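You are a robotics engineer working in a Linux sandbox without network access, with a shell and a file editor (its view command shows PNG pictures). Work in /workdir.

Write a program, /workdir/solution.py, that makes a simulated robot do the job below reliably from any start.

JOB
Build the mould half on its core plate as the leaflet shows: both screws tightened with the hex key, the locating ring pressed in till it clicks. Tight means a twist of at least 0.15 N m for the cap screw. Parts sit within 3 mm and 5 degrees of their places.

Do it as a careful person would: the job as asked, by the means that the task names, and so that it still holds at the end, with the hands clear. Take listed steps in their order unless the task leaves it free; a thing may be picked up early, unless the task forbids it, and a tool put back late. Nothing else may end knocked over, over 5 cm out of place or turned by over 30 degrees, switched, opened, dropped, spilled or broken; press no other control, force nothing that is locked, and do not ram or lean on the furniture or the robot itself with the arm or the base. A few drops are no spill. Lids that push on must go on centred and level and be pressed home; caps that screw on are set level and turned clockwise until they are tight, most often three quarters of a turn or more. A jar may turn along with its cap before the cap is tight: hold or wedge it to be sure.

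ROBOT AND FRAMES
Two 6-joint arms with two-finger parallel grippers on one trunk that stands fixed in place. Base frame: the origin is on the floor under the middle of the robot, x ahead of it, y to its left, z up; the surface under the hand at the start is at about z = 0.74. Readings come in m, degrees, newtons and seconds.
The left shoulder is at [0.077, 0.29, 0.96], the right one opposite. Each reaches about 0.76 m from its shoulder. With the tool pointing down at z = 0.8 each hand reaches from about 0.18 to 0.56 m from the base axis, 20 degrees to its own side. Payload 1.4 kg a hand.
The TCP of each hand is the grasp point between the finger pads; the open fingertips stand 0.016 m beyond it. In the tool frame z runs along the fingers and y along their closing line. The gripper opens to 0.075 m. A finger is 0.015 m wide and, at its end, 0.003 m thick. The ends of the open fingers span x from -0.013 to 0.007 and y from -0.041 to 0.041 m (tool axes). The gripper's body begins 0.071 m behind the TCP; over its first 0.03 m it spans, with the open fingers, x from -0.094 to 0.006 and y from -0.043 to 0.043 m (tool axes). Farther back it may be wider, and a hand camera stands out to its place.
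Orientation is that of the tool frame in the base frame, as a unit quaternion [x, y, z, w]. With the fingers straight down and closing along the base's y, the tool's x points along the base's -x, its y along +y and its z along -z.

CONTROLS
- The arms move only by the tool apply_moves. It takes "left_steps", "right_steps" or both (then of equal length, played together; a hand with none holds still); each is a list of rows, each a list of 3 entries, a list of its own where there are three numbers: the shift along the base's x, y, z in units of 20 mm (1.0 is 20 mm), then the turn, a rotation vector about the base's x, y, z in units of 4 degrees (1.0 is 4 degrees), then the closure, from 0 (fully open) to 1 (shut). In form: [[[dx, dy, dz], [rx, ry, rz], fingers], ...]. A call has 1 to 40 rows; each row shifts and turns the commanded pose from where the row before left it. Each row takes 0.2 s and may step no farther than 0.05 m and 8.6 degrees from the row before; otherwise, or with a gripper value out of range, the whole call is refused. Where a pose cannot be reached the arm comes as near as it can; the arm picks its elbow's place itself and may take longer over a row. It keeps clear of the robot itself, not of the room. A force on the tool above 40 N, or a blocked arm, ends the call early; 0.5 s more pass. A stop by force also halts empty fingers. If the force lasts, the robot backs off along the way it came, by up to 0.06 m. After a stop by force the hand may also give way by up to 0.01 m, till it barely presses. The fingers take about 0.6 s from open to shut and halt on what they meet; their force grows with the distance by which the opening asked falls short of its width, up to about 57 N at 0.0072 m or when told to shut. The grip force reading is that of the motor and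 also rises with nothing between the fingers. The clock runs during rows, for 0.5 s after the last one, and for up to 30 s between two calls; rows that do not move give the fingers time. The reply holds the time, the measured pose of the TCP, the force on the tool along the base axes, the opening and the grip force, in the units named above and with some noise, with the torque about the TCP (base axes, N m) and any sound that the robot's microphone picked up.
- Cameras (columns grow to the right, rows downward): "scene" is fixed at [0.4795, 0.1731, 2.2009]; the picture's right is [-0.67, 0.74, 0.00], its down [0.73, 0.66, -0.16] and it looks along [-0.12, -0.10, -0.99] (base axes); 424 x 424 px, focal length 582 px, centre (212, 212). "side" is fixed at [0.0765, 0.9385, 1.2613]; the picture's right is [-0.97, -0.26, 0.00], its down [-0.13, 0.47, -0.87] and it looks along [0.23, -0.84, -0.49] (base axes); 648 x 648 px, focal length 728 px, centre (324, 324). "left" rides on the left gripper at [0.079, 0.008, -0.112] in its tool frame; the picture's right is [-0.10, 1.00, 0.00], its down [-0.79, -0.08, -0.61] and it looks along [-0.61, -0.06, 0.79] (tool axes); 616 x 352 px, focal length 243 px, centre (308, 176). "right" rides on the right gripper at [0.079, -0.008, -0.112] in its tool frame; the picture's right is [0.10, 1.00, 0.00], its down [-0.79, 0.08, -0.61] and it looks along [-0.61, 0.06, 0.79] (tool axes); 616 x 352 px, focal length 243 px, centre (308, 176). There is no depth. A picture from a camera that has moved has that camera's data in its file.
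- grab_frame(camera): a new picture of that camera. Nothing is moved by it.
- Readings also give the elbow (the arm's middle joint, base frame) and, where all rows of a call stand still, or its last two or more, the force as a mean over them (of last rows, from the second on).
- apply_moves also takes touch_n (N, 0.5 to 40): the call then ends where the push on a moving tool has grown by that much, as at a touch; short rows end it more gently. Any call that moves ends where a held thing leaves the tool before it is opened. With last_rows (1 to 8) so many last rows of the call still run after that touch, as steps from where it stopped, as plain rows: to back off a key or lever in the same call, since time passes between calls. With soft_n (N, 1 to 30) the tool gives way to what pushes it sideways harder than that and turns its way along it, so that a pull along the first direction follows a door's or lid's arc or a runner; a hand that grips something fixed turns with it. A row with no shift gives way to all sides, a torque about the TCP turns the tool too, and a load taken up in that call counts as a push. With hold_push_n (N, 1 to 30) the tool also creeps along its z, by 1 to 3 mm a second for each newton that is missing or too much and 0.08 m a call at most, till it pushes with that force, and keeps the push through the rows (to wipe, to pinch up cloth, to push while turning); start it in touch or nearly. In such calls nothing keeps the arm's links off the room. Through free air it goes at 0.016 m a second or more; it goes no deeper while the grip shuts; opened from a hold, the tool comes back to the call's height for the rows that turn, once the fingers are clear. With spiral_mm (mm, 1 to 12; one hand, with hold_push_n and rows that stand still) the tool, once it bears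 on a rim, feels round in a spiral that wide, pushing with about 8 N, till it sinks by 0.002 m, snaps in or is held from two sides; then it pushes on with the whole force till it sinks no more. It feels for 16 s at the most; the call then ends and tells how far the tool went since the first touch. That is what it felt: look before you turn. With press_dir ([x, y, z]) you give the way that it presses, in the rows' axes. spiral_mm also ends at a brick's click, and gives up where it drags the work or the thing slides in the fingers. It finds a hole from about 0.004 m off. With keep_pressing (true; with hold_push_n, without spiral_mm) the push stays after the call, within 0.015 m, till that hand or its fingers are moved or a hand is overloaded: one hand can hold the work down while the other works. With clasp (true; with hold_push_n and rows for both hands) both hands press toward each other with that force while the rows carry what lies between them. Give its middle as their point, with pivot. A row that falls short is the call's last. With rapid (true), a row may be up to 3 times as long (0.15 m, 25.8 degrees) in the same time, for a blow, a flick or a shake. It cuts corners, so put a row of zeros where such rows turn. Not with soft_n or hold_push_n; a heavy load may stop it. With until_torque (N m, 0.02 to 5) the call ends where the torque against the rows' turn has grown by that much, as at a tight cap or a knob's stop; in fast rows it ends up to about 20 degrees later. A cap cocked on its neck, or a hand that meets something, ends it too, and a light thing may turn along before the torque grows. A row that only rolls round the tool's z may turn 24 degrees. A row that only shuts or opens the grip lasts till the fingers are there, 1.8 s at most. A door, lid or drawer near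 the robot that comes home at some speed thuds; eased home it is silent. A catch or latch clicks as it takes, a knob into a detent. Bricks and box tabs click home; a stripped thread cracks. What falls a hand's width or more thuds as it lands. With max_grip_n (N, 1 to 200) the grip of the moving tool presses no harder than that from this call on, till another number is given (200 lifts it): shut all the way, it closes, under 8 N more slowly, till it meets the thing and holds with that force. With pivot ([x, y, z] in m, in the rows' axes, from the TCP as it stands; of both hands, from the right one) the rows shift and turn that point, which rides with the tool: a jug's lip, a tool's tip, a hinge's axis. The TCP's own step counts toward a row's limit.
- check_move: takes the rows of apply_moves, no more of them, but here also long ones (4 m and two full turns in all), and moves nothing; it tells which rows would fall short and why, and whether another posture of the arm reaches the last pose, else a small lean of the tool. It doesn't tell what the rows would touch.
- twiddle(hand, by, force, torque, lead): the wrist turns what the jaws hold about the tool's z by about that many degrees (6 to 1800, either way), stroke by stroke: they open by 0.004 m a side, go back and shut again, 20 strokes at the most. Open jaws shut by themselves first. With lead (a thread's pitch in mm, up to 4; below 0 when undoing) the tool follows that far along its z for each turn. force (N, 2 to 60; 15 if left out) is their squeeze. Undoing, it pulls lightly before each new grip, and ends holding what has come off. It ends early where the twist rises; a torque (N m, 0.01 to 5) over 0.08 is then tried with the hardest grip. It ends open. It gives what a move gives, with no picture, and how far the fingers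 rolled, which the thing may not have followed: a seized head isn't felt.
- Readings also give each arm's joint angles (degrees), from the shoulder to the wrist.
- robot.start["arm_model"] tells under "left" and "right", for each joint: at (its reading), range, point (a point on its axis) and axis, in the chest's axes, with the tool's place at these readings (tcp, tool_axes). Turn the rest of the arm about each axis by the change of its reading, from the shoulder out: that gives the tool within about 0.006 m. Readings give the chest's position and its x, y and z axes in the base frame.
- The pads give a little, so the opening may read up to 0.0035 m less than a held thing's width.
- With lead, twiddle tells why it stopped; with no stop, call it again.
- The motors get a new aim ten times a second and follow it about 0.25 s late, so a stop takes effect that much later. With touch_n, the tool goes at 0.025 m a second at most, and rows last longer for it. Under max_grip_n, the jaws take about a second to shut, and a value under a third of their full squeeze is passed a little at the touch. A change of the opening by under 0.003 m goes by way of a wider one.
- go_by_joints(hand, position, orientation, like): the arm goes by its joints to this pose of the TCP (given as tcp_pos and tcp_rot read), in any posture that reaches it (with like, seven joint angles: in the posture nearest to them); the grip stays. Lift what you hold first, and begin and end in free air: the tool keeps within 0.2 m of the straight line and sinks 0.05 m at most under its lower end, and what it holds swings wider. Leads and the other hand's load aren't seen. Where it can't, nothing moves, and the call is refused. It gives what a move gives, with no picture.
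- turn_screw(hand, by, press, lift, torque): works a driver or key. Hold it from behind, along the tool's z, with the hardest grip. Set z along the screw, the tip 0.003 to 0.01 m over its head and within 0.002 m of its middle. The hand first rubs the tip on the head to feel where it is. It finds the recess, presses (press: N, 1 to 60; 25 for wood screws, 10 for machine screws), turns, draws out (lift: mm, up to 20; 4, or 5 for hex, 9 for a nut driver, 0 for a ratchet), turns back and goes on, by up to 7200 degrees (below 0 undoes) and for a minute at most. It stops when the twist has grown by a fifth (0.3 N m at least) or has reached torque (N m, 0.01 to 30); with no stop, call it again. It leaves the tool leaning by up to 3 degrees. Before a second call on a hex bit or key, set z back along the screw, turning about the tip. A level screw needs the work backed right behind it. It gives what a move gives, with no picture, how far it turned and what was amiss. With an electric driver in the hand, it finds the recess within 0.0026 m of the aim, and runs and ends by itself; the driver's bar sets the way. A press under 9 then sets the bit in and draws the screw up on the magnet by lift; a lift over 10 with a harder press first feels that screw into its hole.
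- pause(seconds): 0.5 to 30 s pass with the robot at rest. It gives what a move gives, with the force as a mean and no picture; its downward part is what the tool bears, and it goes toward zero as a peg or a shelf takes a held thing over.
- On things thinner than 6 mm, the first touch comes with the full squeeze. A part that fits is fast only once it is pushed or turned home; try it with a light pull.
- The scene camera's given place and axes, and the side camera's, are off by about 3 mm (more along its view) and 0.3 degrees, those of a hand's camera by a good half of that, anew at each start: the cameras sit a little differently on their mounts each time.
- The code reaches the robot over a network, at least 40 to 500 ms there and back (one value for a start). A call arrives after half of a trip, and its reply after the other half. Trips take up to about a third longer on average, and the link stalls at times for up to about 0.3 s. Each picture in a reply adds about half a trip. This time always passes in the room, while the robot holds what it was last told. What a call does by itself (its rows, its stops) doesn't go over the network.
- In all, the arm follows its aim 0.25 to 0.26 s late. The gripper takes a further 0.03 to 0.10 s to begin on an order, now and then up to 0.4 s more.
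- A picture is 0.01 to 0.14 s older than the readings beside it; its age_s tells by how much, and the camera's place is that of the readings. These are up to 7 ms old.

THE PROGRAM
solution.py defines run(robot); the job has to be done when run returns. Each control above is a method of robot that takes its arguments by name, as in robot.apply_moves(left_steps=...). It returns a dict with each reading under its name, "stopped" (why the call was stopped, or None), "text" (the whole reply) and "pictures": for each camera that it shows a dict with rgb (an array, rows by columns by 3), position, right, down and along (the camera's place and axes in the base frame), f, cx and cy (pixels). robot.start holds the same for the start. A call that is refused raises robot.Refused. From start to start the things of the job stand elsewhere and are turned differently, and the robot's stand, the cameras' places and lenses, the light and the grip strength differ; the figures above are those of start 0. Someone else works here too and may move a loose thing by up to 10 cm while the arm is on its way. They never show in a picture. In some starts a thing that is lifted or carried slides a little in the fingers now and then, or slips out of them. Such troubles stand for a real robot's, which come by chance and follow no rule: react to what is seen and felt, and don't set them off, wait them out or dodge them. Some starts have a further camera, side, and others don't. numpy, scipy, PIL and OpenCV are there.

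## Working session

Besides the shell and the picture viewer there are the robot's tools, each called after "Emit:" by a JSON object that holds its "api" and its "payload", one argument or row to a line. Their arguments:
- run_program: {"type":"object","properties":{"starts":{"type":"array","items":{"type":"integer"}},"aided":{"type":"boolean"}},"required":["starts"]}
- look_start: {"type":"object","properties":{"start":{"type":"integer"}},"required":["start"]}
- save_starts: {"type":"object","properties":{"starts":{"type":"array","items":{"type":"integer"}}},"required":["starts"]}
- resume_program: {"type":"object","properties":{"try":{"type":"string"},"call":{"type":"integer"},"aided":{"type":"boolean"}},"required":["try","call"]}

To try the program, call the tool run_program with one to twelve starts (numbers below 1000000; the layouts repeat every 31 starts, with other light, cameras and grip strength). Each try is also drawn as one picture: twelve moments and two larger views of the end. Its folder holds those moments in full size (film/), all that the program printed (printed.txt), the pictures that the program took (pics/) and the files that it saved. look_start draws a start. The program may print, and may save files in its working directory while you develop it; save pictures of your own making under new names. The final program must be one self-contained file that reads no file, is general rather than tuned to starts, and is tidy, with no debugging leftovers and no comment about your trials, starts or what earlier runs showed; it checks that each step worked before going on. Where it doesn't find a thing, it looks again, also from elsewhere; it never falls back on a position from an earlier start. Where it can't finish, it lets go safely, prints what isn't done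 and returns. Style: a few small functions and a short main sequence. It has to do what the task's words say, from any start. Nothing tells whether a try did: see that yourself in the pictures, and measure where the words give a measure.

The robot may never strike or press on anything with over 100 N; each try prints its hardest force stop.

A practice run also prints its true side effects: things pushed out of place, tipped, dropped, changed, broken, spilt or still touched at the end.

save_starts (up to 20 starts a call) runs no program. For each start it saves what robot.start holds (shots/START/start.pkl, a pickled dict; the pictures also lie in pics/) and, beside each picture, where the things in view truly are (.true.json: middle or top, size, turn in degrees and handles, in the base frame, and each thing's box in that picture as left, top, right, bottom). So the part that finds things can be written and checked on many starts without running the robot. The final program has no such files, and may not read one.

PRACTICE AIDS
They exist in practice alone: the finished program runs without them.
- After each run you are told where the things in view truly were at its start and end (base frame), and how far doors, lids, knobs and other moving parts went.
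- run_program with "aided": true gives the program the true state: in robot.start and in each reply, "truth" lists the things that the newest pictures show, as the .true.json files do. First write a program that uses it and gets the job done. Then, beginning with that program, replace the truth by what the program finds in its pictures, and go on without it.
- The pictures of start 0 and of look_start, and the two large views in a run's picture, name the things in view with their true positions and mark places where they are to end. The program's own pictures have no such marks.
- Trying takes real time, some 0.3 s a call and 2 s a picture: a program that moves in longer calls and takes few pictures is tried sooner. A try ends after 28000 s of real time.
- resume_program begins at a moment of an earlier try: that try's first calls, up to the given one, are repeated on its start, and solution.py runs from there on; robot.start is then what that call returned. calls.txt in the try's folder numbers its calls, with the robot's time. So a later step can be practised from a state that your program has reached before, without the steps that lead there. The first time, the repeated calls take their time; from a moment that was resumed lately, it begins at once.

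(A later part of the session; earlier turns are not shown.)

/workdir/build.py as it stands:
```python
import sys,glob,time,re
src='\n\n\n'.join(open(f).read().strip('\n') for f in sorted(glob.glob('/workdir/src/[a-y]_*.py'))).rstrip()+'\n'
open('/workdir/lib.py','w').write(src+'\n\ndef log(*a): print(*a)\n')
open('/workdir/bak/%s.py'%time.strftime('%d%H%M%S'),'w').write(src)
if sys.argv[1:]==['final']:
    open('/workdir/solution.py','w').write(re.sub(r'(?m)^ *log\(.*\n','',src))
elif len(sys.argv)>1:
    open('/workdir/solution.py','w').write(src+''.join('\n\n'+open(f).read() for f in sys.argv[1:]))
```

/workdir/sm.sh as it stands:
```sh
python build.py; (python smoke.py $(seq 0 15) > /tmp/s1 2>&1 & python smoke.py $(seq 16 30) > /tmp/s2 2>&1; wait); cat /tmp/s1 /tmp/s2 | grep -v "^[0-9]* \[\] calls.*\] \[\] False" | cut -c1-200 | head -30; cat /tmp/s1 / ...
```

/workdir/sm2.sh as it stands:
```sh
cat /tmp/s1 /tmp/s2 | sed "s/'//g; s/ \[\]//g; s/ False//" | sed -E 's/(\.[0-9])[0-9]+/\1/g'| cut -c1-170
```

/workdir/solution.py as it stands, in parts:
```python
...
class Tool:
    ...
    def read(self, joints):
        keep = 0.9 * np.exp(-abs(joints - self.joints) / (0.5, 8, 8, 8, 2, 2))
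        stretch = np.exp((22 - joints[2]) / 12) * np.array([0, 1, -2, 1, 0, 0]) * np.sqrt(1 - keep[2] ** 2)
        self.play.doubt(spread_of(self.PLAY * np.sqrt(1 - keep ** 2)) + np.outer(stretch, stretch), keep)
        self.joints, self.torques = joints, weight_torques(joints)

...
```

```bash
cd /workdir && python -c "import ast;ast.parse(open('solution.py').read())" && diff final_031.py solution.py
```

```text
500a501
>         self.large = self.shape.size[X] > 100 and name != 'leaflet'
608c609
<         self.known = None, None
---
>         self.known, self.misjudged = (None, None), 0
615a617,623
>     def trusts(self, all_off):
>         """Whether to learn from a picture: one in which all is off is passed over, unless that keeps happening."""
>         self.misjudged = self.misjudged + 1 if all_off else 0
>         if self.misjudged > 2:
>             self.offset.doubt(spread_of((1, 0.5, 0.5, 2.5, 2.5, 2.5)))
>         return self.misjudged not in (1, 2)
> 
1035a1044
> PROPPED = *turn(X, np.array([12, 24, 35, 46])), *turn(Y, np.array([10, 20]))  # how a plate may lean on something
1037a1047
> PATIENCE = 5400  # seconds, after which nothing is searched for any more
1115a1126,1129
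>         if arm and not arm.tool.trusts(self.all_off(picture, camera)):
>             for thing in self.things:
>                 thing.seen = None
>             return picture
1117,1119d1130
<         if arm and len(absent) > 1 + sum(thing.seen is True for thing in self.known() if not thing.parent):
<             arm.tool.offset.doubt(spread_of((1, 0.5, 0.5, 2.5, 2.5, 2.5)))
<             absent = self.track_all(picture, camera, doubted, jolts)
1129a1141,1147
>     def all_off(self, picture, camera):
>         """Whether most loose things in view are off their places, so that it is the arm that is misjudged."""
>         near = [t for t in self.things[1:] if t.known and not t.parent
>                 and picture.focal > 0.55 * norm((t.pose - camera.pose)[:3, 3])]
>         matches = [picture.match(*self.expected(picture, camera, thing)[:3], thing) for thing in near]
>         return sum(1 if match.support < 0.4 else -1 for match in matches if match and match.share > 0.4) > 1
> 
1154,1155c1172,1173
<     def track(self, picture, camera, thing, jolts=()):
<         """Fits a thing where it is expected: True if it is there, False if not, None if that can't be told."""
---
>     def expected(self, picture, camera, thing):
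>         """A thing's shape, and its pose before a camera with that pose's covariance and Jacobian."""
1160a1179,1183
>         return shape, pose, spread, jacobian
> 
>     def track(self, picture, camera, thing, jolts=()):
>         """Fits a thing where it is expected: True if it is there, False if not, None if that can't be told."""
>         shape, pose, spread, jacobian = self.expected(picture, camera, thing)
1184c1207
<         """Looks for missing things in the holes that they came from or were bound for."""
---
>         """Looks for missing things in the holes that they came from, or that they or their twins were bound for."""
1186c1209,1210
<             for base, seat in thing.holes.items():
---
>             for base, seat in [(base, seat) for twin in self.named(thing.name) for base, seat in twin.holes.items()
>                                if twin is thing or base is self.core]:
1194,1195c1218,1221
<     def levels(self, thing):
<         """The heights over the table at which a thing may have come to rest."""
---
>     def rests(self, thing):
>         """The ways in which a thing may rest: on the table or, once it has fallen, on or against a large thing."""
>         if not thing.fallen:
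>             return thing.rests(False)
1197,1198c1223,1225
<                 if t.shape.size[X] > 100 and t is not self.leaflet and norm((t.pose - thing.pose)[:2, 3]) < 300]
<         return sorted({0, *np.round(tops)}) if thing.fallen else [0]
---
>                 if t.large and norm((t.pose - thing.pose)[:2, 3]) < 300]
>         level = [shift(z=z) @ rest for z in sorted({0, *np.round(tops)}) for rest in thing.rests(True)]
>         return level + [thing.resting(attitude) for attitude in PROPPED if thing.flat]
1208,1209c1235
<             rests = [shift(z=z) @ rest for z in self.levels(spare[0]) for rest in spare[0].rests(spare[0].fallen)]
<             for thing, pose in zip(spare, sightings(picture, camera.pose, spare[0], shape, rests, self.terrain())):
---
>             for thing, pose in zip(spare, sightings(self, picture, camera.pose, spare[0], shape)):
1230c1256
< def sightings(picture, camera, thing, shape, rests, terrain):
---
> def sightings(world, picture, camera, thing, shape):
1233c1259,1260
<     for rest in rests:
---
>     terrain, ground = world.terrain(), world.terrain(*(t for t in world.things[1:] if thing.fallen and not t.large))
>     for rest in world.rests(thing):
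1236,1237c1263,1265
<         odd = 0.05 * (level > TABLE + 1) + 0.04 * (rest[Z, Z] < 0.9 and thing.name not in RACK_PLACES)
<         for pose in guesses(picture, camera, shape, rest, lambda middles: abs(terrain.height(middles) - level) < 2.5):
---
>         leaning = thing.flat and rest[Z, Z] < 0.99
>         odd = 0.05 * (level > TABLE + 1) + 0.04 * (rest[Z, Z] < 0.99 and thing.name not in RACK_PLACES) + 0.07 * leaning
>         for pose in guesses(picture, camera, shape, rest, lambda middles: abs(ground.height(middles) - level) < 2.5):
1246c1274,1276
<                 if taken < 0.3 and looks_like(picture, thing, inv(camera) @ pose):
---
>                 eye = (inv(pose) @ camera)[:3, 3]
>                 possible = propped and taken < 0.45 and eye[Z] > 0.3 * norm(eye) if leaning else taken < 0.3
>                 if possible and looks_like(picture, thing, inv(camera) @ pose):
1273c1303
<         best = novelty.argmax()
---
>         best = np.argmax(novelty - 1000 * (arm.strain(poses) > 5))
1329c1359
<         if not found():
---
>         if not found() and max(arm.reply['time'] for arm in world.arms) < PATIENCE:
1361a1392,1396
> def eased(tools):
>     """Poses of slanting jaws, raised by as much as the arm gives while the lower finger slides on the table."""
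>     return shift(z=12 * abs(tools[..., Z, Y])) @ tools
> 
> 
1365,1366c1400,1402
<     leaning = (np.arccos(np.clip(-tools[:, Z, Z], -1, 1)) / RAD / 35) ** 2 + 1000 * (abs(tools[:, Z, Y]) > 0.2)
<     return (arm.price(shift(z=drops) @ tools[:, None], terrain, grip.opening) + 0.3 * drops
---
>     slanting = abs(tools[:, Z, Y]) > (0.8 if grip.width > 50 else 0.2)
>     leaning = (np.arccos(np.clip(-tools[:, Z, Z], -1, 1)) / RAD / 35) ** 2 + 1000 * slanting
>     return (arm.price(shift(z=drops) @ eased(tools)[:, None], terrain, grip.opening) + 0.3 * drops
1449,1450c1485,1488
<     if grip and arm.price(shift(z=[2]) @ thing.pose @ grip.pose, arm.world.terrain(thing), grip.opening - 4)[0] >= 1000:
<         raise Moved(f'there is no room to take the {thing.name}')
---
>     if grip:
>         poses = shift(z=[2]) @ eased(thing.pose @ grip.pose)
>         if arm.price(poses, arm.world.terrain(thing), grip.opening - 4)[0] >= 1000:
>             raise Moved(f'there is no room to take the {thing.name}')
1906c1944
<         large = [t for t in world.known() if t.shape.size[X] > 100 and t is not world.leaflet]
---
>         large = [thing for thing in world.known() if thing.large]
```

```bash
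cd /workdir && time sh sm.sh; sh sm2.sh
```

```text
6 [] calls 635 relays 2 ['r20x0w16', 'l64x0w16', 126, 126, 'r20x0w16'] [('shove', 18, 2000.6921221984335, 3.2996439317091415)] False
8 [] calls 578 relays 1 ['r30x0w16', 186, 66] [('  route', 7, 2027.5)] False
26 [] calls 569 relays 0 ['r58x0w16', 66, 126] [('shove', 17, 1017.7196625886183, 3.0248152563104935)] False
31
0 calls 563 relays 0 [r45x0w16, 66, 126]
1 calls 568 relays 0 [r52x0w16, 126, 126]
2 calls 585 relays 1 [r30x0w16, 126, 186]
3 calls 565 relays 0 [r58x0w16, 126, 126]
4 calls 567 relays 0 [r30x0w16, 186, 66]
5 calls 564 relays 0 [r45x0w16, 126, 126]
6 calls 635 relays 2 [r20x0w16, l64x0w16, 126, 126, r20x0w16] [(shove, 18, 2000.6, 3.2)]
7 calls 581 relays 1 [r38x0w16, 126, 126]
8 calls 578 relays 1 [r30x0w16, 186, 66] [(  route, 7, 2027.5)]
9 calls 561 relays 0 [r30x0w16, 126, 126]
10 calls 624 relays 3 [r58x0w16, 126, 66]
11 calls 582 relays 0 [r30x0w16, 126, r58x0w16, 126]
12 calls 616 relays 1 [r38x0w70, r52x0w16, 126, r58x0w16, 66, r38x0w70]
13 calls 569 relays 0 [r30x0w16, 126, 186]
14 calls 586 relays 1 [r38x0w16, 126, 186]
15 calls 585 relays 1 [r30x0w16, 126, 126]
16 calls 594 relays 1 [r30x0w16, 186, 186]
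17 calls 609 relays 1 [r20x0w70, r64x0w16, 126, 126, r20x0w70]
18 calls 619 relays 1 [r30x0w70, r45x0w16, 66, r58x0w16, 66, r30x0w70]
19 calls 560 relays 0 [r30x0w16, 126, 66]
20 calls 640 relays 2 [r38x0w16, 126, r52x0w16, 66, r20x0w16]
21 calls 585 relays 1 [r38x0w16, 66, 126]
22 calls 592 relays 1 [r30x0w16, 186, 186]
23 calls 581 relays 0 [r52x0w16, 66, r58x0w16, 66]
24 calls 603 relays 2 [r58x0w16, 126, 126]
25 calls 586 relays 1 [r30x0w16, 186, 186]
26 calls 569 relays 0 [r58x0w16, 66, 126] [(shove, 17, 1017.7, 3.0)]
27 calls 569 relays 0 [r30x0w16, 186, 126]
28 calls 606 relays 1 [r20x0w16, l58x0w16, 126, 126, r20x0w16]
29 calls 636 relays 3 [r30x0w70, r58x0w16, 66, 126, r30x0w70]
30 calls 566 relays 0 [r30x0w16, 126, 126]
real	2m38.010s
user	5m4.467s
sys	0m2.080s
```

```bash
cd /workdir && python build.py final && cp solution.py final_034.py && rm -rf src_034 && cp -r src src_034 && tail -60 solution.py
```

```text
            thing.fitted = thing.sits(core, seat, slack)
            if thing.fitted:
                return
        fit(fetch(world, there or spare, seating(spare[0], core, seat)), core, seat)
    raise Trouble(f'the {name} does not sit in its place')


def return_key(world):
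    """Puts the hex key back into the rack, turned as it was; after many setbacks it stays where it was put down."""
    key, rack, place = world.named('hex key')[0], world.rack, RACK_PLACES['hex key'][0]
    if world.setbacks > 4:
        return print('Not done: putting the hex key back as it stood')
    search(world, lambda: rack.known, rack.pose[:3, 3])
    fit(fetch(world, [key], seating(key, rack, place)), rack, place)
    if not key.sits(rack, place, 5):
        raise Trouble('the hex key is not in its hole')


def press_ring(world):
    """Sets the locating ring in and presses it till it has clicked; if it won't, it is set in anew."""
    ring, core = world.named('locating ring')[0], world.core
    seat = ring.kind.seats[0]
    for force in (12, 17, 22):
        ring.fitted = False
        install(world, ring.name, seat)
        press(world, ring, force)
        if ring.seen is False:
            ring.lose()
        elif 'snap' in world.sounds or 'click' in world.sounds:
            return
    fit(fetch(world, [ring], seating(ring, core, seat)), core, seat)
    raise Trouble('the locating ring does not click')


def persist(world, step, *arguments):
    """Tries a step several times; True once it has worked."""
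    for attempt in range(8):
        world.setbacks = attempt
        try:
            if attempt:
                free_hands(world)
                peer(world, world.core.pose[:3, 3])
            step(world, *arguments)
            return True
        except (Trouble, ValueError, world.robot.Refused) as trouble:
            print(trouble)
    return False


def run(robot):
    world = World(robot)
    steps = [('finding the parts', get_bearings)]
    steps += [(f'fitting the {name}', install, name, seat) for name in STACK for seat in KINDS[name].seats]
    steps += [('tightening a cap screw', tighten, screw) for screw in world.named('cap screw')]
    steps += [('putting the hex key back', return_key), ('pressing the locating ring in', press_ring)]
    while steps and persist(world, *steps[0][1:]):
        steps.pop(0)
    persist(world, free_hands)
    persist(world, park_arms)
    print('Not done: ' + ', '.join(step[0] for step in steps) if steps else 'The mould half is built.')
```

Emit:
{"api": "run_program", "payload": {
  "starts": [186,188,189,191,196,198,201,203,210,215]
}}

```text
start 186: the program ran to its end; ended at 3225 s after 1275 calls; force stops 0; side effects: none; picture: runs/034_start186/film.png
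truly, at the start (base frame, m): core plate middle [0.466, 0.077, 0.787], turned 95.0 degrees; support plate middle [0.32, 0.463, 0.745], turned -77.0 degrees; pin retainer middle [0.243, 0.212, 0.746], turned -77.0 degrees; ejector plate middle [0.515, 0.347, 0.744], turned 170.0 degrees; clamp plate middle [0.355, -0.22, 0.746], turned -65.0 degrees; core insert middle [0.37, 0.152, 0.751], turned 92.0 degrees; ejector pin middle [0.452, -0.146, 0.78], turned -87.0 degrees; core insert middle [0.612, -0.229, 0.751], turned -140.0 degrees; ejector pin middle [0.454, -0.191, 0.78], turned -87.0 degrees; core insert middle [0.371, 0.017, 0.751], turned 2.0 degrees; ejector pin middle [0.456, -0.236, 0.78], turned -87.0 degrees; core insert middle [0.25, -0.232, 0.751], turned 61.0 degrees; ejector pin middle [0.459, -0.281, 0.78], turned -87.0 degrees; sprue puller middle [0.461, -0.326, 0.774], turned -87.0 degrees; return spring middle [0.224, 0.073, 0.753], turned -48.0 degrees; spacer block middle [0.349, 0.337, 0.771], turned 18.0 degrees
truly, at the end (base frame, m): core plate middle [0.466, 0.077, 0.787], turned 95.0 degrees; support plate middle [0.466, 0.077, 0.769], turned 95.0 degrees; pin retainer middle [0.466, 0.077, 0.806], turned -85.0 degrees; ejector plate middle [0.466, 0.077, 0.816], turned 95.0 degrees; clamp plate middle [0.466, 0.077, 0.832], turned -85.0 degrees; ejector pin middle [0.484, 0.061, 0.777], turned 6.0 degrees; core insert middle [0.484, 0.062, 0.752], turned 74.0 degrees; ejector pin middle [0.452, 0.058, 0.777], turned -130.0 degrees; core insert middle [0.452, 0.059, 0.752], turned -77.0 degrees; ejector pin middle [0.481, 0.095, 0.777], turned -130.0 degrees; ejector pin middle [0.449, 0.092, 0.777], turned -99.0 degrees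; sprue puller middle [0.466, 0.077, 0.783], turned -98.0 degrees; spacer block middle [0.46, 0.151, 0.795], turned -85.0 degrees; spacer block middle [0.473, 0.004, 0.795], turned 95.0 degrees; cap screw middle [0.473, 0.003, 0.801], turned -154.0 degrees; cap screw middle [0.46, 0.151, 0.801], turned -52.0 degrees
The mould half is built.

start 188: the program ran to its end; ended at 2527 s after 1063 calls; force stops 0; side effects: none; picture: runs/034_start188/film.png
truly, at the start (base frame, m): core plate middle [0.431, -0.142, 0.787], turned 100.0 degrees; support plate middle [0.243, 0.105, 0.745], turned 120.0 degrees; pin retainer middle [0.405, 0.127, 0.746], turned 178.0 degrees; ejector plate middle [0.586, 0.196, 0.744], turned -60.0 degrees; clamp plate middle [0.292, -0.07, 0.746], turned 114.0 degrees; core insert middle [0.605, -0.458, 0.751], turned -135.0 degrees; ejector pin middle [0.389, -0.298, 0.78], turned -74.0 degrees; core insert middle [0.323, -0.225, 0.751], turned -152.0 degrees; ejector pin middle [0.401, -0.341, 0.78], turned -74.0 degrees; core insert middle [0.423, -0.551, 0.751], turned -99.0 degrees; ejector pin middle [0.413, -0.384, 0.78], turned -74.0 degrees; core insert middle [0.542, -0.537, 0.751], turned 167.0 degrees; ejector pin middle [0.426, -0.428, 0.78], turned -74.0 degrees; sprue puller middle [0.438, -0.471, 0.774], turned -74.0 degrees; return spring middle [0.436, 0.23, 0.753], turned 169.0 degrees; spacer block middle [0.476, 0.333, 0.771], turned 51.0 degrees
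truly, at the end (base frame, m): core plate middle [0.431, -0.142, 0.787], turned 100.0 degrees; support plate middle [0.431, -0.142, 0.769], turned 100.0 degrees; pin retainer middle [0.43, -0.142, 0.806], turned -80.0 degrees; ejector plate middle [0.431, -0.142, 0.816], turned -80.0 degrees; clamp plate middle [0.431, -0.142, 0.832], turned 100.0 degrees; core insert middle [0.418, -0.162, 0.752], turned -178.0 degrees; ejector pin middle [0.449, -0.156, 0.777], turned -35.0 degrees; core insert middle [0.449, -0.156, 0.752], turned -151.0 degrees; ejector pin middle [0.418, -0.162, 0.777], turned 100.0 degrees; core insert middle [0.412, -0.128, 0.752], turned -18.0 degrees; ejector pin middle [0.443, -0.123, 0.777], turned -66.0 degrees; core insert middle [0.443, -0.123, 0.752], turned -79.0 degrees; ejector pin middle [0.412, -0.128, 0.777], turned -21.0 degrees; sprue puller middle [0.43, -0.142, 0.783], turned 145.0 degrees; return spring middle [0.438, -0.187, 0.787], turned 60.0 degrees; spacer block middle [0.444, -0.215, 0.795], turned -80.0 degrees
the core insert slipped out of the fingers
the ejector plate slipped out of the fingers
The mould half is built.

start 189: the program ran to its end; ended at 2615 s after 1129 calls; force stops 0; side effects: none; picture: runs/034_start189/film.png
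truly, at the start (base frame, m): core plate middle [0.49, -0.06, 0.787], turned -3.0 degrees; support plate middle [0.346, 0.254, 0.745], turned -157.0 degrees; pin retainer middle [0.511, 0.196, 0.746], turned -119.0 degrees; ejector plate middle [0.55, 0.054, 0.744], turned -19.0 degrees; clamp plate middle [0.325, -0.064, 0.746], turned 88.0 degrees; core insert middle [0.381, 0.078, 0.751], turned -66.0 degrees; ejector pin middle [0.523, -0.15, 0.78], turned -97.0 degrees; core insert middle [0.339, -0.185, 0.751], turned -96.0 degrees; ejector pin middle [0.517, -0.194, 0.78], turned -97.0 degrees; core insert middle [0.317, -0.246, 0.751], turned 6.0 degrees; ejector pin middle [0.512, -0.239, 0.78], turned -97.0 degrees; core insert middle [0.406, -0.165, 0.751], turned -174.0 degrees; ejector pin middle [0.506, -0.284, 0.78], turned -97.0 degrees; sprue puller middle [0.501, -0.328, 0.774], turned -97.0 degrees; return spring middle [0.358, 0.33, 0.753], turned 100.0 degrees; spacer block middle [0.528, 0.301, 0.771], turned 80.0 degrees
truly, at the end (base frame, m): core plate middle [0.49, -0.06, 0.787], turned -3.0 degrees; support plate middle [0.49, -0.061, 0.769], turned 177.0 degrees; pin retainer middle [0.49, -0.061, 0.806], turned 177.0 degrees; ejector plate middle [0.49, -0.06, 0.816], turned -3.0 degrees; clamp plate middle [0.49, -0.061, 0.832], turned -2.0 degrees; core insert middle [0.472, -0.076, 0.752], turned -143.0 degrees; ejector pin middle [0.508, -0.045, 0.777], turned -138.0 degrees; core insert middle [0.474, -0.044, 0.752], turned -2.0 degrees; ejector pin middle [0.506, -0.078, 0.777], turned -78.0 degrees; core insert middle [0.506, -0.077, 0.752], turned 56.0 degrees; ejector pin middle [0.473, -0.044, 0.777], turned -79.0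 degrees; core insert middle [0.508, -0.045, 0.752], turned -134.0 degrees; ejector pin middle [0.472, -0.076, 0.777], turned -108.0 degrees; sprue puller middle [0.49, -0.061, 0.783], turned -98.0 degrees; return spring middle [0.535, -0.063, 0.787], turned 0.0 degrees; spacer block middle [0.564, -0.064, 0.795], turned 177.0 degrees
the ejector plate slipped out of the fingers
The mould half is built.

start 191: the program ran to its end; ended at 2554 s after 935 calls; force stops 0; side effects: none; picture: runs/034_start191/film.png
truly, at the start (base frame, m): core plate middle [0.407, -0.015, 0.787], turned 81.0 degrees; support plate middle [0.283, 0.141, 0.745], turned 114.0 degrees; pin retainer middle [0.382, 0.171, 0.746], turned -97.0 degrees; ejector plate middle [0.441, 0.406, 0.744], turned -57.0 degrees; clamp plate middle [0.264, -0.12, 0.746], turned -108.0 degrees; core insert middle [0.265, -0.305, 0.751], turned 72.0 degrees; ejector pin middle [0.405, -0.25, 0.78], turned -79.0 degrees; core insert middle [0.496, -0.175, 0.751], turned 69.0 degrees; ejector pin middle [0.414, -0.294, 0.78], turned -79.0 degrees; core insert middle [0.523, -0.122, 0.751], turned 54.0 degrees; ejector pin middle [0.423, -0.338, 0.78], turned -79.0 degrees; core insert middle [0.382, -0.177, 0.751], turned -50.0 degrees; ejector pin middle [0.432, -0.382, 0.78], turned -79.0 degrees; sprue puller middle [0.441, -0.427, 0.774], turned -79.0 degrees; return spring middle [0.506, 0.195, 0.753], turned 46.0 degrees; spacer block middle [0.455, 0.265, 0.771], turned -168.0 degrees
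truly, at the end (base frame, m): core plate middle [0.407, -0.015, 0.787], turned 81.0 degrees; support plate middle [0.406, -0.015, 0.769], turned 81.0 degrees; pin retainer middle [0.406, -0.015, 0.806], turned -99.0 degrees; ejector plate middle [0.406, -0.015, 0.816], turned -99.0 degrees; clamp plate middle [0.407, -0.015, 0.832], turned -99.0 degrees; core insert middle [0.42, -0.034, 0.752], turned 83.0 degrees; ejector pin middle [0.394, 0.004, 0.777], turned -114.0 degrees; core insert middle [0.393, 0.004, 0.752], turned 130.0 degrees; ejector pin middle [0.425, -0.001, 0.777], turned -54.0 degrees; core insert middle [0.425, -0.001, 0.752], turned 125.0 degrees; ejector pin middle [0.388, -0.029, 0.777], turned -54.0 degrees; core insert middle [0.388, -0.03, 0.752], turned 56.0 degrees; ejector pin middle [0.42, -0.035, 0.777], turned -69.0 degrees; return spring middle [0.413, 0.031, 0.787], turned -44.0 degrees; spacer block middle [0.418, 0.058, 0.795], turned 81.0 degrees; return spring middle [0.399, -0.06, 0.787], turned -69.0 degrees
the spacer block slipped out of the fingers
the spacer block is not where it was
The mould half is built.

start 196: the program ran to its end; ended at 3085 s after 1234 calls; force stops 0; side effects: none; picture: runs/034_start196/film.png
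truly, at the start (base frame, m): core plate middle [0.56, -0.034, 0.787], turned -74.0 degrees; support plate middle [0.334, 0.222, 0.745], turned 94.0 degrees; pin retainer middle [0.641, 0.417, 0.746], turned 160.0 degrees; ejector plate middle [0.544, 0.177, 0.744], turned 125.0 degrees; clamp plate middle [0.425, 0.008, 0.746], turned -102.0 degrees; core insert middle [0.388, -0.126, 0.751], turned 157.0 degrees; ejector pin middle [0.532, -0.195, 0.78], turned -103.0 degrees; core insert middle [0.343, -0.212, 0.751], turned -100.0 degrees; ejector pin middle [0.522, -0.239, 0.78], turned -103.0 degrees; core insert middle [0.39, -0.259, 0.751], turned 178.0 degrees; ejector pin middle [0.511, -0.282, 0.78], turned -103.0 degrees; core insert middle [0.504, -0.436, 0.751], turned 161.0 degrees; ejector pin middle [0.501, -0.326, 0.78], turned -103.0 degrees; sprue puller middle [0.491, -0.37, 0.774], turned -103.0 degrees; return spring middle [0.431, 0.343, 0.753], turned -115.0 degrees; spacer block middle [0.418, 0.255, 0.771], turned 77.0 degrees
truly, at the end (base frame, m): core plate middle [0.56, -0.034, 0.787], turned -74.0 degrees; support plate middle [0.56, -0.034, 0.769], turned -74.0 degrees; pin retainer middle [0.56, -0.034, 0.806], turned 106.0 degrees; ejector plate middle [0.56, -0.034, 0.816], turned 106.0 degrees; clamp plate middle [0.56, -0.034, 0.832], turned -74.0 degrees; core insert middle [0.571, -0.014, 0.752], turned 127.0 degrees; ejector pin middle [0.58, -0.047, 0.777], turned -107.0 degrees; ejector pin middle [0.549, -0.055, 0.777], turned -105.0 degrees; core insert middle [0.549, -0.055, 0.752], turned -122.0 degrees; ejector pin middle [0.571, -0.014, 0.777], turned -134.0 degrees; core insert middle [0.54, -0.022, 0.752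], turned 172.0 degrees; ejector pin middle [0.54, -0.023, 0.777], turned 16.0 degrees; sprue puller middle [0.56, -0.035, 0.783], turned -118.0 degrees; return spring middle [0.572, -0.078, 0.787], turned -98.0 degrees; spacer block middle [0.54, 0.036, 0.795], turned -74.0 degrees; return spring middle [0.548, 0.01, 0.787], turned 31.0 degrees
The mould half is built.

start 198: the program ran to its end; ended at 3253 s after 1276 calls; force stops 0; side effects: none; picture: runs/034_start198/film.png
truly, at the start (base frame, m): core plate middle [0.509, 0.072, 0.787], turned -97.0 degrees; support plate middle [0.392, 0.267, 0.745], turned 0.0 degrees; pin retainer middle [0.344, 0.377, 0.746], turned -108.0 degrees; ejector plate middle [0.573, 0.429, 0.744], turned -129.0 degrees; clamp plate middle [0.398, 0.076, 0.746], turned -98.0 degrees; core insert middle [0.553, -0.374, 0.751], turned -57.0 degrees; ejector pin middle [0.579, -0.103, 0.78], turned -95.0 degrees; core insert middle [0.482, -0.188, 0.751], turned 165.0 degrees; ejector pin middle [0.575, -0.148, 0.78], turned -95.0 degrees; core insert middle [0.387, -0.172, 0.751], turned 74.0 degrees; ejector pin middle [0.571, -0.193, 0.78], turned -95.0 degrees; core insert middle [0.5, -0.393, 0.751], turned 164.0 degrees; ejector pin middle [0.567, -0.237, 0.78], turned -95.0 degrees; sprue puller middle [0.563, -0.282, 0.774], turned -95.0 degrees; return spring middle [0.327, -0.025, 0.753], turned 35.0 degrees; spacer block middle [0.531, 0.268, 0.771], turned 133.0 degrees
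truly, at the end (base frame, m): core plate middle [0.508, 0.071, 0.787], turned -97.0 degrees; support plate middle [0.508, 0.071, 0.769], turned -97.0 degrees; pin retainer middle [0.509, 0.071, 0.806], turned 83.0 degrees; ejector plate middle [0.509, 0.071, 0.816], turned 83.0 degrees; clamp plate middle [0.508, 0.072, 0.832], turned 83.0 degrees; core insert middle [0.491, 0.057, 0.752], turned -92.0 degrees; ejector pin middle [0.495, 0.09, 0.777], turned -84.0 degrees; core insert middle [0.527, 0.086, 0.752], turned -82.0 degrees; ejector pin middle [0.527, 0.086, 0.777], turned -83.0 degrees; core insert middle [0.495, 0.09, 0.752], turned 159.0 degrees; ejector pin middle [0.491, 0.057, 0.777], turned -64.0 degrees; core insert middle [0.522, 0.053, 0.752], turned -171.0 degrees; ejector pin middle [0.523, 0.053, 0.777], turned -54.0 degrees; sprue puller middle [0.509, 0.071, 0.783], turned -42.0 degrees; return spring middle [0.503, 0.026, 0.787], turned 74.0 degrees; spacer block middle [0.499, -0.002, 0.795], turned 82.0 degrees
The mould half is built.

start 201: the program ran to its end; ended at 2302 s after 1041 calls; force stops 0; side effects: none; picture: runs/034_start201/film.png
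truly, at the start (base frame, m): core plate middle [0.463, -0.093, 0.787], turned -85.0 degrees; support plate middle [0.444, 0.148, 0.745], turned 55.0 degrees; pin retainer middle [0.605, -0.014, 0.746], turned -17.0 degrees; ejector plate middle [0.414, 0.456, 0.744], turned -139.0 degrees; clamp plate middle [0.344, -0.098, 0.746], turned -91.0 degrees; core insert middle [0.335, -0.238, 0.751], turned -53.0 degrees; ejector pin middle [0.473, -0.284, 0.78], turned -72.0 degrees; core insert middle [0.554, -0.15, 0.751], turned 44.0 degrees; ejector pin middle [0.486, -0.327, 0.78], turned -72.0 degrees; core insert middle [0.392, -0.283, 0.751], turned -98.0 degrees; ejector pin middle [0.5, -0.37, 0.78], turned -72.0 degrees; core insert middle [0.515, -0.217, 0.751], turned -26.0 degrees; ejector pin middle [0.513, -0.413, 0.78], turned -72.0 degrees; sprue puller middle [0.527, -0.456, 0.774], turned -72.0 degrees; return spring middle [0.567, 0.086, 0.753], turned -73.0 degrees; spacer block middle [0.586, 0.233, 0.771], turned -167.0 degrees
truly, at the end (base frame, m): core plate middle [0.463, -0.093, 0.787], turned -85.0 degrees; support plate middle [0.463, -0.093, 0.769], turned -85.0 degrees; pin retainer middle [0.463, -0.093, 0.806], turned -85.0 degrees; ejector plate middle [0.463, -0.093, 0.816], turned 95.0 degrees; clamp plate middle [0.463, -0.093, 0.832], turned -85.0 degrees; core insert middle [0.477, -0.075, 0.752], turned -101.0 degrees; ejector pin middle [0.48, -0.109, 0.777], turned -41.0 degrees; core insert middle [0.445, -0.078, 0.752], turned 92.0 degrees; ejector pin middle [0.448, -0.111, 0.777], turned -115.0 degrees; core insert middle [0.448, -0.111, 0.752], turned -3.0 degrees; ejector pin middle [0.477, -0.075, 0.777],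 turned -41.0 degrees; core insert middle [0.48, -0.109, 0.752], turned 30.0 degrees; ejector pin middle [0.446, -0.078, 0.777], turned -26.0 degrees; sprue puller middle [0.463, -0.093, 0.783], turned -84.0 degrees; return spring middle [0.467, -0.139, 0.787], turned -113.0 degrees; spacer block middle [0.469, -0.166, 0.795], turned -85.0 degrees
the ejector plate is not where it was
The mould half is built.

start 203: the program ran to its end; ended at 2701 s after 1200 calls; force stops 0; side effects: none; picture: runs/034_start203/film.png
truly, at the start (base frame, m): core plate middle [0.449, 0.041, 0.787], turned 92.0 degrees; support plate middle [0.498, 0.372, 0.745], turned -54.0 degrees; pin retainer middle [0.45, 0.21, 0.746], turned -92.0 degrees; ejector plate middle [0.556, 0.146, 0.744], turned -73.0 degrees; clamp plate middle [0.312, 0.089, 0.746], turned -77.0 degrees; core insert middle [0.455, -0.222, 0.751], turned -72.0 degrees; ejector pin middle [0.509, -0.17, 0.78], turned -88.0 degrees; core insert middle [0.356, -0.406, 0.751], turned -95.0 degrees; ejector pin middle [0.511, -0.215, 0.78], turned -88.0 degrees; core insert middle [0.325, -0.05, 0.751], turned -164.0 degrees; ejector pin middle [0.513, -0.26, 0.78], turned -88.0 degrees; core insert middle [0.381, -0.253, 0.751], turned 26.0 degrees; ejector pin middle [0.515, -0.305, 0.78], turned -88.0 degrees; sprue puller middle [0.516, -0.35, 0.774], turned -88.0 degrees; return spring middle [0.329, 0.237, 0.753], turned 64.0 degrees; spacer block middle [0.297, 0.475, 0.771], turned -164.0 degrees
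truly, at the end (base frame, m): core plate middle [0.449, 0.041, 0.787], turned 92.0 degrees; support plate middle [0.449, 0.041, 0.769], turned -88.0 degrees; pin retainer middle [0.449, 0.041, 0.806], turned -88.0 degrees; ejector plate middle [0.449, 0.041, 0.816], turned -88.0 degrees; clamp plate middle [0.449, 0.041, 0.832], turned -88.0 degrees; core insert middle [0.433, 0.023, 0.752], turned -79.0 degrees; ejector pin middle [0.465, 0.025, 0.777], turned -88.0 degrees; core insert middle [0.465, 0.024, 0.752], turned -101.0 degrees; ejector pin middle [0.433, 0.024, 0.777], turned 14.0 degrees; core insert middle [0.432, 0.057, 0.752], turned 155.0 degrees; ejector pin middle [0.465, 0.058, 0.777], turned -14.0 degrees; core insert middle [0.464, 0.058, 0.752], turned 173.0 degrees; ejector pin middle [0.432, 0.057, 0.777], turned -12.0 degrees; sprue puller middle [0.449, 0.041, 0.783], turned -77.0 degrees; return spring middle [0.447, 0.087, 0.787], turned -24.0 degrees; spacer block middle [0.451, -0.033, 0.795], turned 91.0 degrees
the spacer block slipped out of the fingers
The mould half is built.

start 210: the program ran to its end; ended at 2527 s after 1129 calls; force stops 0; side effects: none; picture: runs/034_start210/film.png
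truly, at the start (base frame, m): core plate middle [0.512, -0.047, 0.787], turned 91.0 degrees; support plate middle [0.35, 0.239, 0.745], turned -61.0 degrees; pin retainer middle [0.507, 0.125, 0.746], turned 43.0 degrees; ejector plate middle [0.454, 0.461, 0.744], turned -52.0 degrees; clamp plate middle [0.354, 0.008, 0.746], turned -84.0 degrees; core insert middle [0.39, -0.122, 0.751], turned 38.0 degrees; ejector pin middle [0.461, -0.231, 0.78], turned -71.0 degrees; core insert middle [0.683, -0.291, 0.751], turned -78.0 degrees; ejector pin middle [0.475, -0.274, 0.78], turned -71.0 degrees; core insert middle [0.37, -0.231, 0.751], turned 73.0 degrees; ejector pin middle [0.49, -0.316, 0.78], turned -71.0 degrees; core insert middle [0.273, -0.047, 0.751], turned -92.0 degrees; ejector pin middle [0.505, -0.359, 0.78], turned -71.0 degrees; sprue puller middle [0.52, -0.401, 0.774], turned -71.0 degrees; return spring middle [0.531, 0.246, 0.753], turned 21.0 degrees; spacer block middle [0.641, 0.328, 0.771], turned -115.0 degrees
truly, at the end (base frame, m): core plate middle [0.512, -0.047, 0.787], turned 91.0 degrees; support plate middle [0.511, -0.047, 0.769], turned 91.0 degrees; pin retainer middle [0.511, -0.048, 0.806], turned 91.0 degrees; ejector plate middle [0.512, -0.047, 0.816], turned -89.0 degrees; clamp plate middle [0.511, -0.048, 0.832], turned -89.0 degrees; core insert middle [0.528, -0.064, 0.752], turned 149.0 degrees; ejector pin middle [0.528, -0.064, 0.777], turned -123.0 degrees; core insert middle [0.527, -0.03, 0.752], turned 21.0 degrees; ejector pin middle [0.496, -0.065, 0.777], turned -75.0 degrees; core insert middle [0.495, -0.031, 0.752], turned -149.0 degrees; ejector pin middle [0.527, -0.03, 0.777], turned -89.0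 degrees; core insert middle [0.496, -0.065, 0.752], turned 32.0 degrees; ejector pin middle [0.495, -0.031, 0.777], turned -59.0 degrees; return spring middle [0.511, -0.001, 0.787], turned -79.0 degrees; spacer block middle [0.51, 0.026, 0.795], turned -89.0 degrees; return spring middle [0.512, -0.094, 0.787], turned -20.0 degrees
no arm can bring the core insert to its place
The mould half is built.

start 215: the program ran to its end; ended at 2495 s after 1162 calls; force stops 0; side effects: none; picture: runs/034_start215/film.png
truly, at the start (base frame, m): core plate middle [0.592, -0.078, 0.787], turned 82.0 degrees; support plate middle [0.346, 0.178, 0.745], turned -108.0 degrees; pin retainer middle [0.472, 0.137, 0.746], turned -82.0 degrees; ejector plate middle [0.597, 0.237, 0.744], turned -24.0 degrees; clamp plate middle [0.4, -0.05, 0.746], turned -91.0 degrees; core insert middle [0.491, -0.155, 0.751], turned -150.0 degrees; ejector pin middle [0.528, -0.231, 0.78], turned -84.0 degrees; core insert middle [0.483, -0.482, 0.751], turned 162.0 degrees; ejector pin middle [0.533, -0.275, 0.78], turned -84.0 degrees; core insert middle [0.634, -0.488, 0.751], turned -111.0 degrees; ejector pin middle [0.538, -0.32, 0.78], turned -84.0 degrees; core insert middle [0.333, 0.04, 0.751], turned -24.0 degrees; ejector pin middle [0.543, -0.365, 0.78], turned -84.0 degrees; sprue puller middle [0.548, -0.41, 0.774], turned -84.0 degrees; return spring middle [0.562, 0.098, 0.753], turned 30.0 degrees; spacer block middle [0.489, -0.039, 0.771], turned 175.0 degrees
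truly, at the end (base frame, m): core plate middle [0.592, -0.078, 0.787], turned 82.0 degrees; support plate middle [0.592, -0.078, 0.769], turned -98.0 degrees; pin retainer middle [0.592, -0.078, 0.806], turned 82.0 degrees; ejector plate middle [0.592, -0.078, 0.816], turned 82.0 degrees; clamp plate middle [0.592, -0.079, 0.832], turned -98.0 degrees; core insert middle [0.61, -0.064, 0.752], turned -59.0 degrees; ejector pin middle [0.578, -0.059, 0.777], turned -98.0 degrees; core insert middle [0.605, -0.097, 0.752], turned -179.0 degrees; ejector pin middle [0.61, -0.064, 0.777], turned -113.0 degrees; core insert middle [0.574, -0.093, 0.752], turned -118.0 degrees; ejector pin middle [0.574, -0.093, 0.777], turned -40.0 degrees; core insert middle [0.579, -0.059, 0.752], turned -129.0 degrees; ejector pin middle [0.605, -0.097, 0.777], turned -85.0 degrees; sprue puller middle [0.592, -0.078, 0.783], turned -85.0 degrees; return spring middle [0.586, -0.124, 0.787], turned 38.0 degrees; spacer block middle [0.581, -0.152, 0.795], turned 81.0 degrees
the core insert is not where it was
The mould half is built.
```

```bash
cd /workdir && cat en.py && python en.py 034; ls runs/034_start186
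```

```text
"""en.py RUN : end montages"""
import sys,glob,cv2,numpy as np,json,os
A,B=[],[]
for d in sorted(glob.glob('runs/%s_*'%sys.argv[1])):
    n=d.split('start')[1]; F=sorted(glob.glob(d+'/film/*.png'))
    a=[cv2.imread(f) for f in (F[0],F[-1])]
    j=json.load(open(sorted(glob.glob(d+'/pics/*scene.json'))[0]))
    R=np.array([j['right'],j['down'],j['along']]); p=R@(np.array([.49,-.11,.78])-j['position']); k=a[0].shape[1]/(2*j['cx'])
    c=((j['cx']+j['f']*p[0]/p[2])*k,(j['cy']+j['f']*p[1]/p[2])*k); s=int(j['f']*k/p[2]*.8)
    a=np.hstack([cv2.resize(cv2.getRectSubPix(i,(s,s),c),(260,260),interpolation=cv2.INTER_CUBIC) for i in a]); cv2.putText(a,n,(3,20),0,.7,(0,255,255),2); A.append(a)
    f=max(glob.glob(d+'/pics/*t.png'),key=lambda f:int(os.path.basename(f).split('_')[0]))
    b=cv2.imread(f); b=cv2.resize(b[:220,128:-128][::-1,::-1],(480,293),interpolation=cv2.INTER_CUBIC); cv2.putText(b,n,(3,20),0,.7,(0,255,255),2); B.append(b)
def m(L,c):
    L=L+[L[0]*0]*(-len(L)%c); return np.vstack([np.hstack(L[i:i+c]) for i in range(0,len(L),c)])
cv2.imwrite('v/a.png',m(A,3)); cv2.imwrite('v/b.png',m(B,3))
calls.txt
film
film.png
pics
printed.txt
solution.py
```

View /workdir/v/a.png

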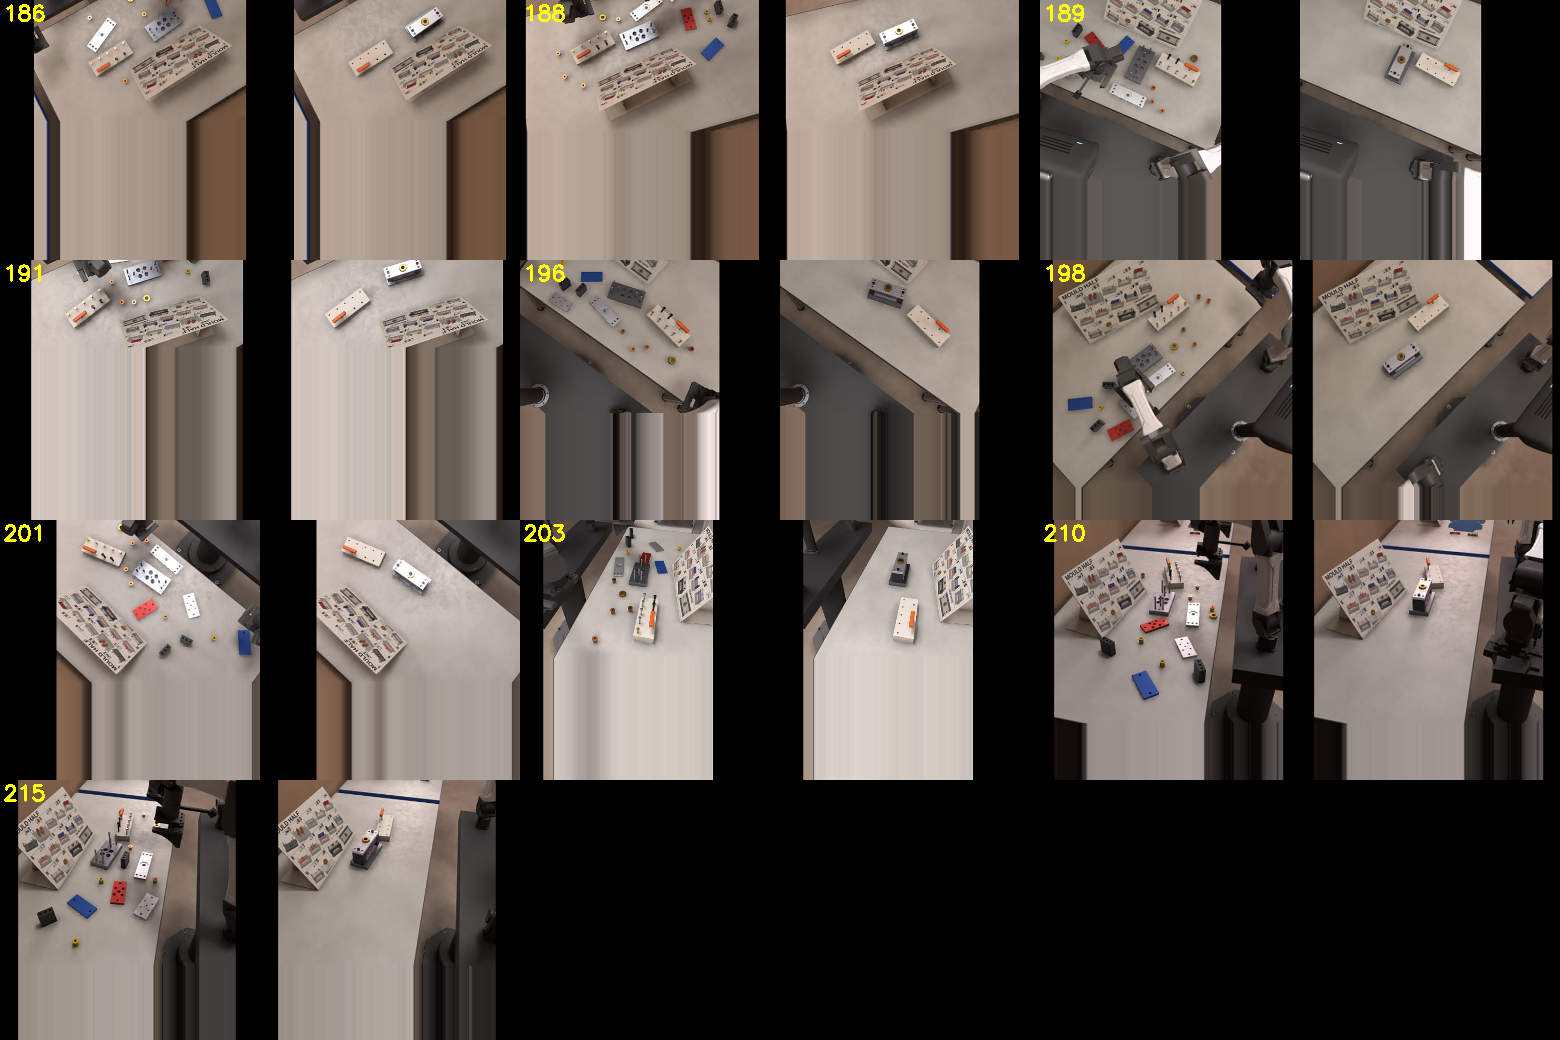

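View /workdir/v/b.png

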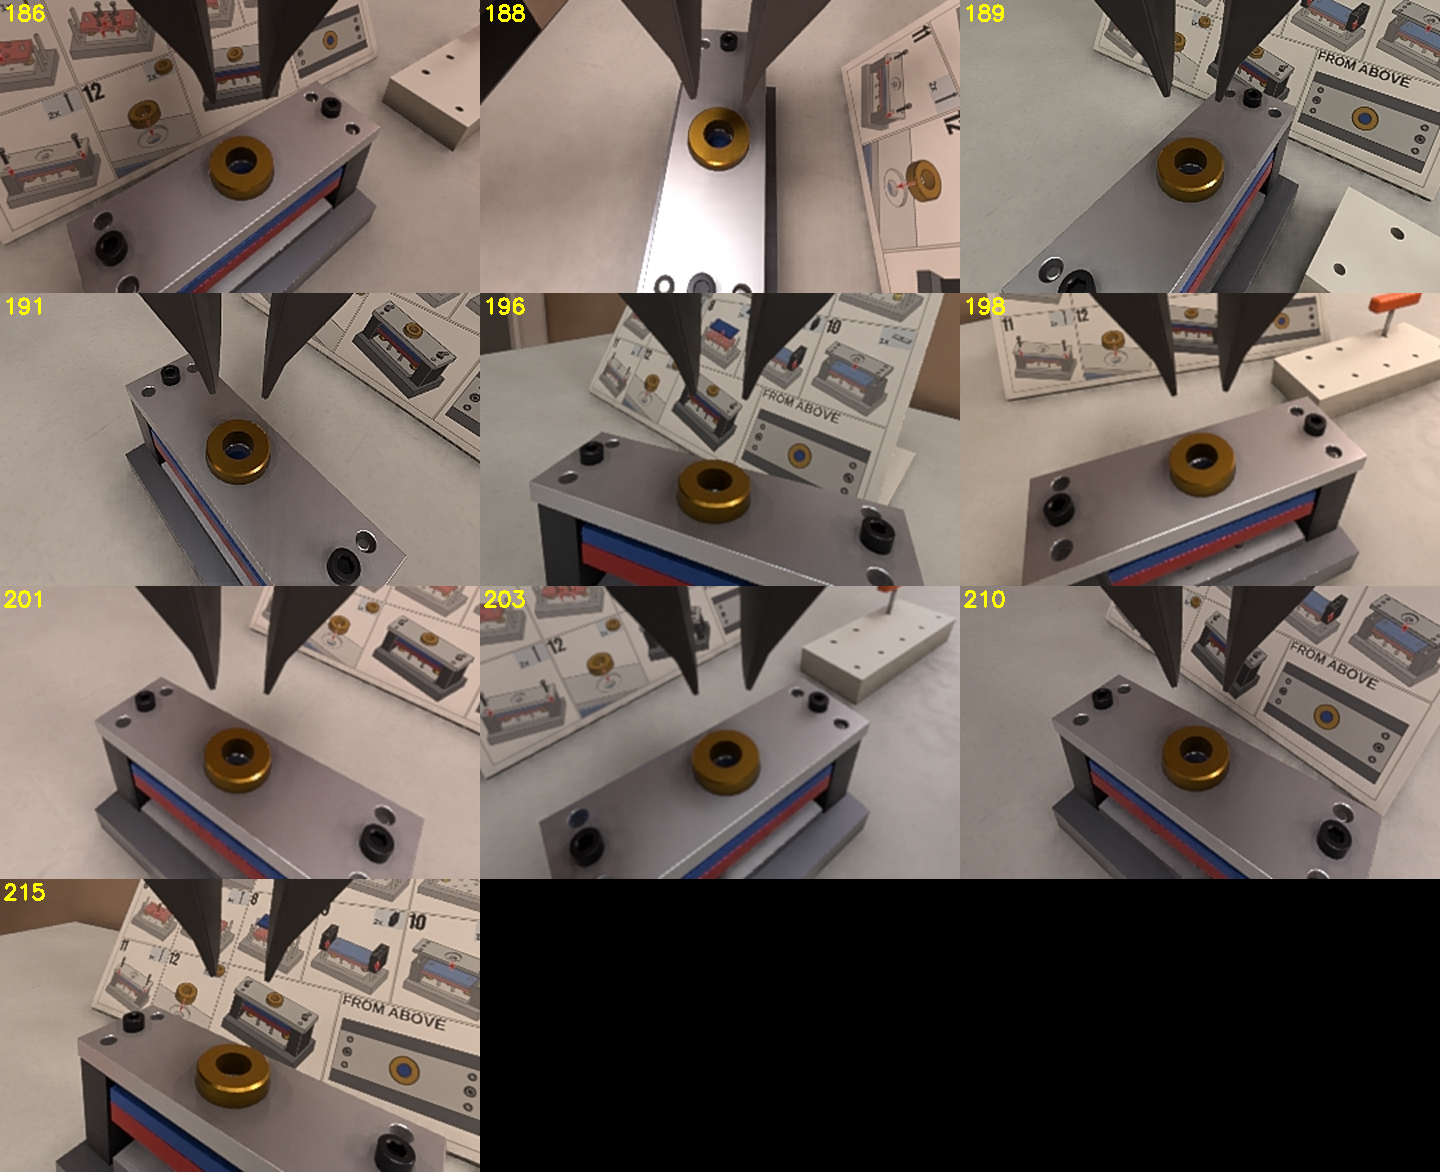

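```bash
cd /workdir && python - <<'E'
import glob,cv2,numpy as np
L=[]
for d in sorted(glob.glob('runs/034_*')):
    i=cv2.imread(sorted(glob.glob(d+'/film/*.png'))[-1])
    ys,xs=np.where(i.sum(2)>0); i=i[ys.min():ys.max(),xs.min():xs.max()]
    i=cv2.resize(i,(390,390),interpolation=cv2.INTER_AREA); cv2.putText(i,d.split('start')[1],(3,20),0,.7,(0,255,255),2); L.append(i)
L+= [L[0]*0]*2
cv2.imwrite('v/c.png',np.vstack([np.hstack(L[i:i+4]) for i in (0,4,8)]))
E
for d in runs/034_*; do echo "== $d"; grep -c turn_screw $d/calls.txt; grep turn_screw $d/calls.txt | cut -c1-330 | tail -4; grep -i -c -E "click|snap" $d/calls.txt; grep -i -E "thud|crack" $d/calls.txt | cut -c1-200; done; cmp solution.py runs/034_start186/solution.py && echo same; grep -n -A30 "^def tighten" solution.py
```

```text
== runs/034_start186
0
0
== runs/034_start188
0
0
== runs/034_start189
0
0
== runs/034_start191
0
0
== runs/034_start196
0
0
== runs/034_start198
0
0
== runs/034_start201
0
0
== runs/034_start203
0
0
== runs/034_start210
0
0
== runs/034_start215
0
0
same
1886:def tighten(world, screw):
1887-    """Turns a screw with the hex key, stroke by stroke, till it is tight."""
1888-    arm = fetch(world, world.named('hex key'), lambda *way: best_stroke(screw, *way)[0])
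1889-    key, (_, start, span) = arm.held, best_stroke(screw, arm, arm.hold, world.terrain())
1890-    gripped, misses, turned = key.local, 0, 0
1891-
1892-    def foot():
1893-        if not screw.known:
1894-            raise Moved('the mould is not where it was')
1895-        return socket_of(screw) @ turn(Z, start)
1896-    screw.doubt(spread_of((0.2, 0.2, 1.5, 0.1, 0.1, 0)))
1897-    while turned < 3000:
1898-        if abs(key_angle(arm, foot())) > 10 or norm(gap(foot(), key.pose)[:2]) > 20:
1899-            arm.travel(shift(z=SOCKET + 20) @ foot() @ inv(key.local))
1900-        key.doubt(spread_of((0.4, 0.05, 0.4, 0.3, 0.8 + misses / 2, 0.3), arm.hold.pinch))
1901-        screw.doubt(spread_of((0.1, 0.1, 0.3 + misses, 0.1, 0.1, 0)))
1902-        post_watcher(arm, key.pose[:3, 3])
1903-        line_up(arm, foot, SOCKET + 8)
1904-        arm.other.park()
1905-        aside = shift(*RANDOM.normal(0, 0.3 * misses, 2))
1906-        went_in, tight = stroke(arm, screw, foot() @ aside, span, turned > 0 and not misses)
1907-        if tight:
1908-            return check_screw(arm, screw)
1909-        misses, turned = 0 if went_in else misses + 1, turned + went_in * span
1910-        if misses == 3 and span > SPANS[-1]:
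1911-            start, span = start - 60, span - 60
1912-        if misses == 6 or norm(gap(gripped, key.local)[:3]) > 12:
1913-            raise Trouble('the hex key needs a new grip')
1914-    raise Trouble('the cap screw does not get tight')
1915-
1916-
```

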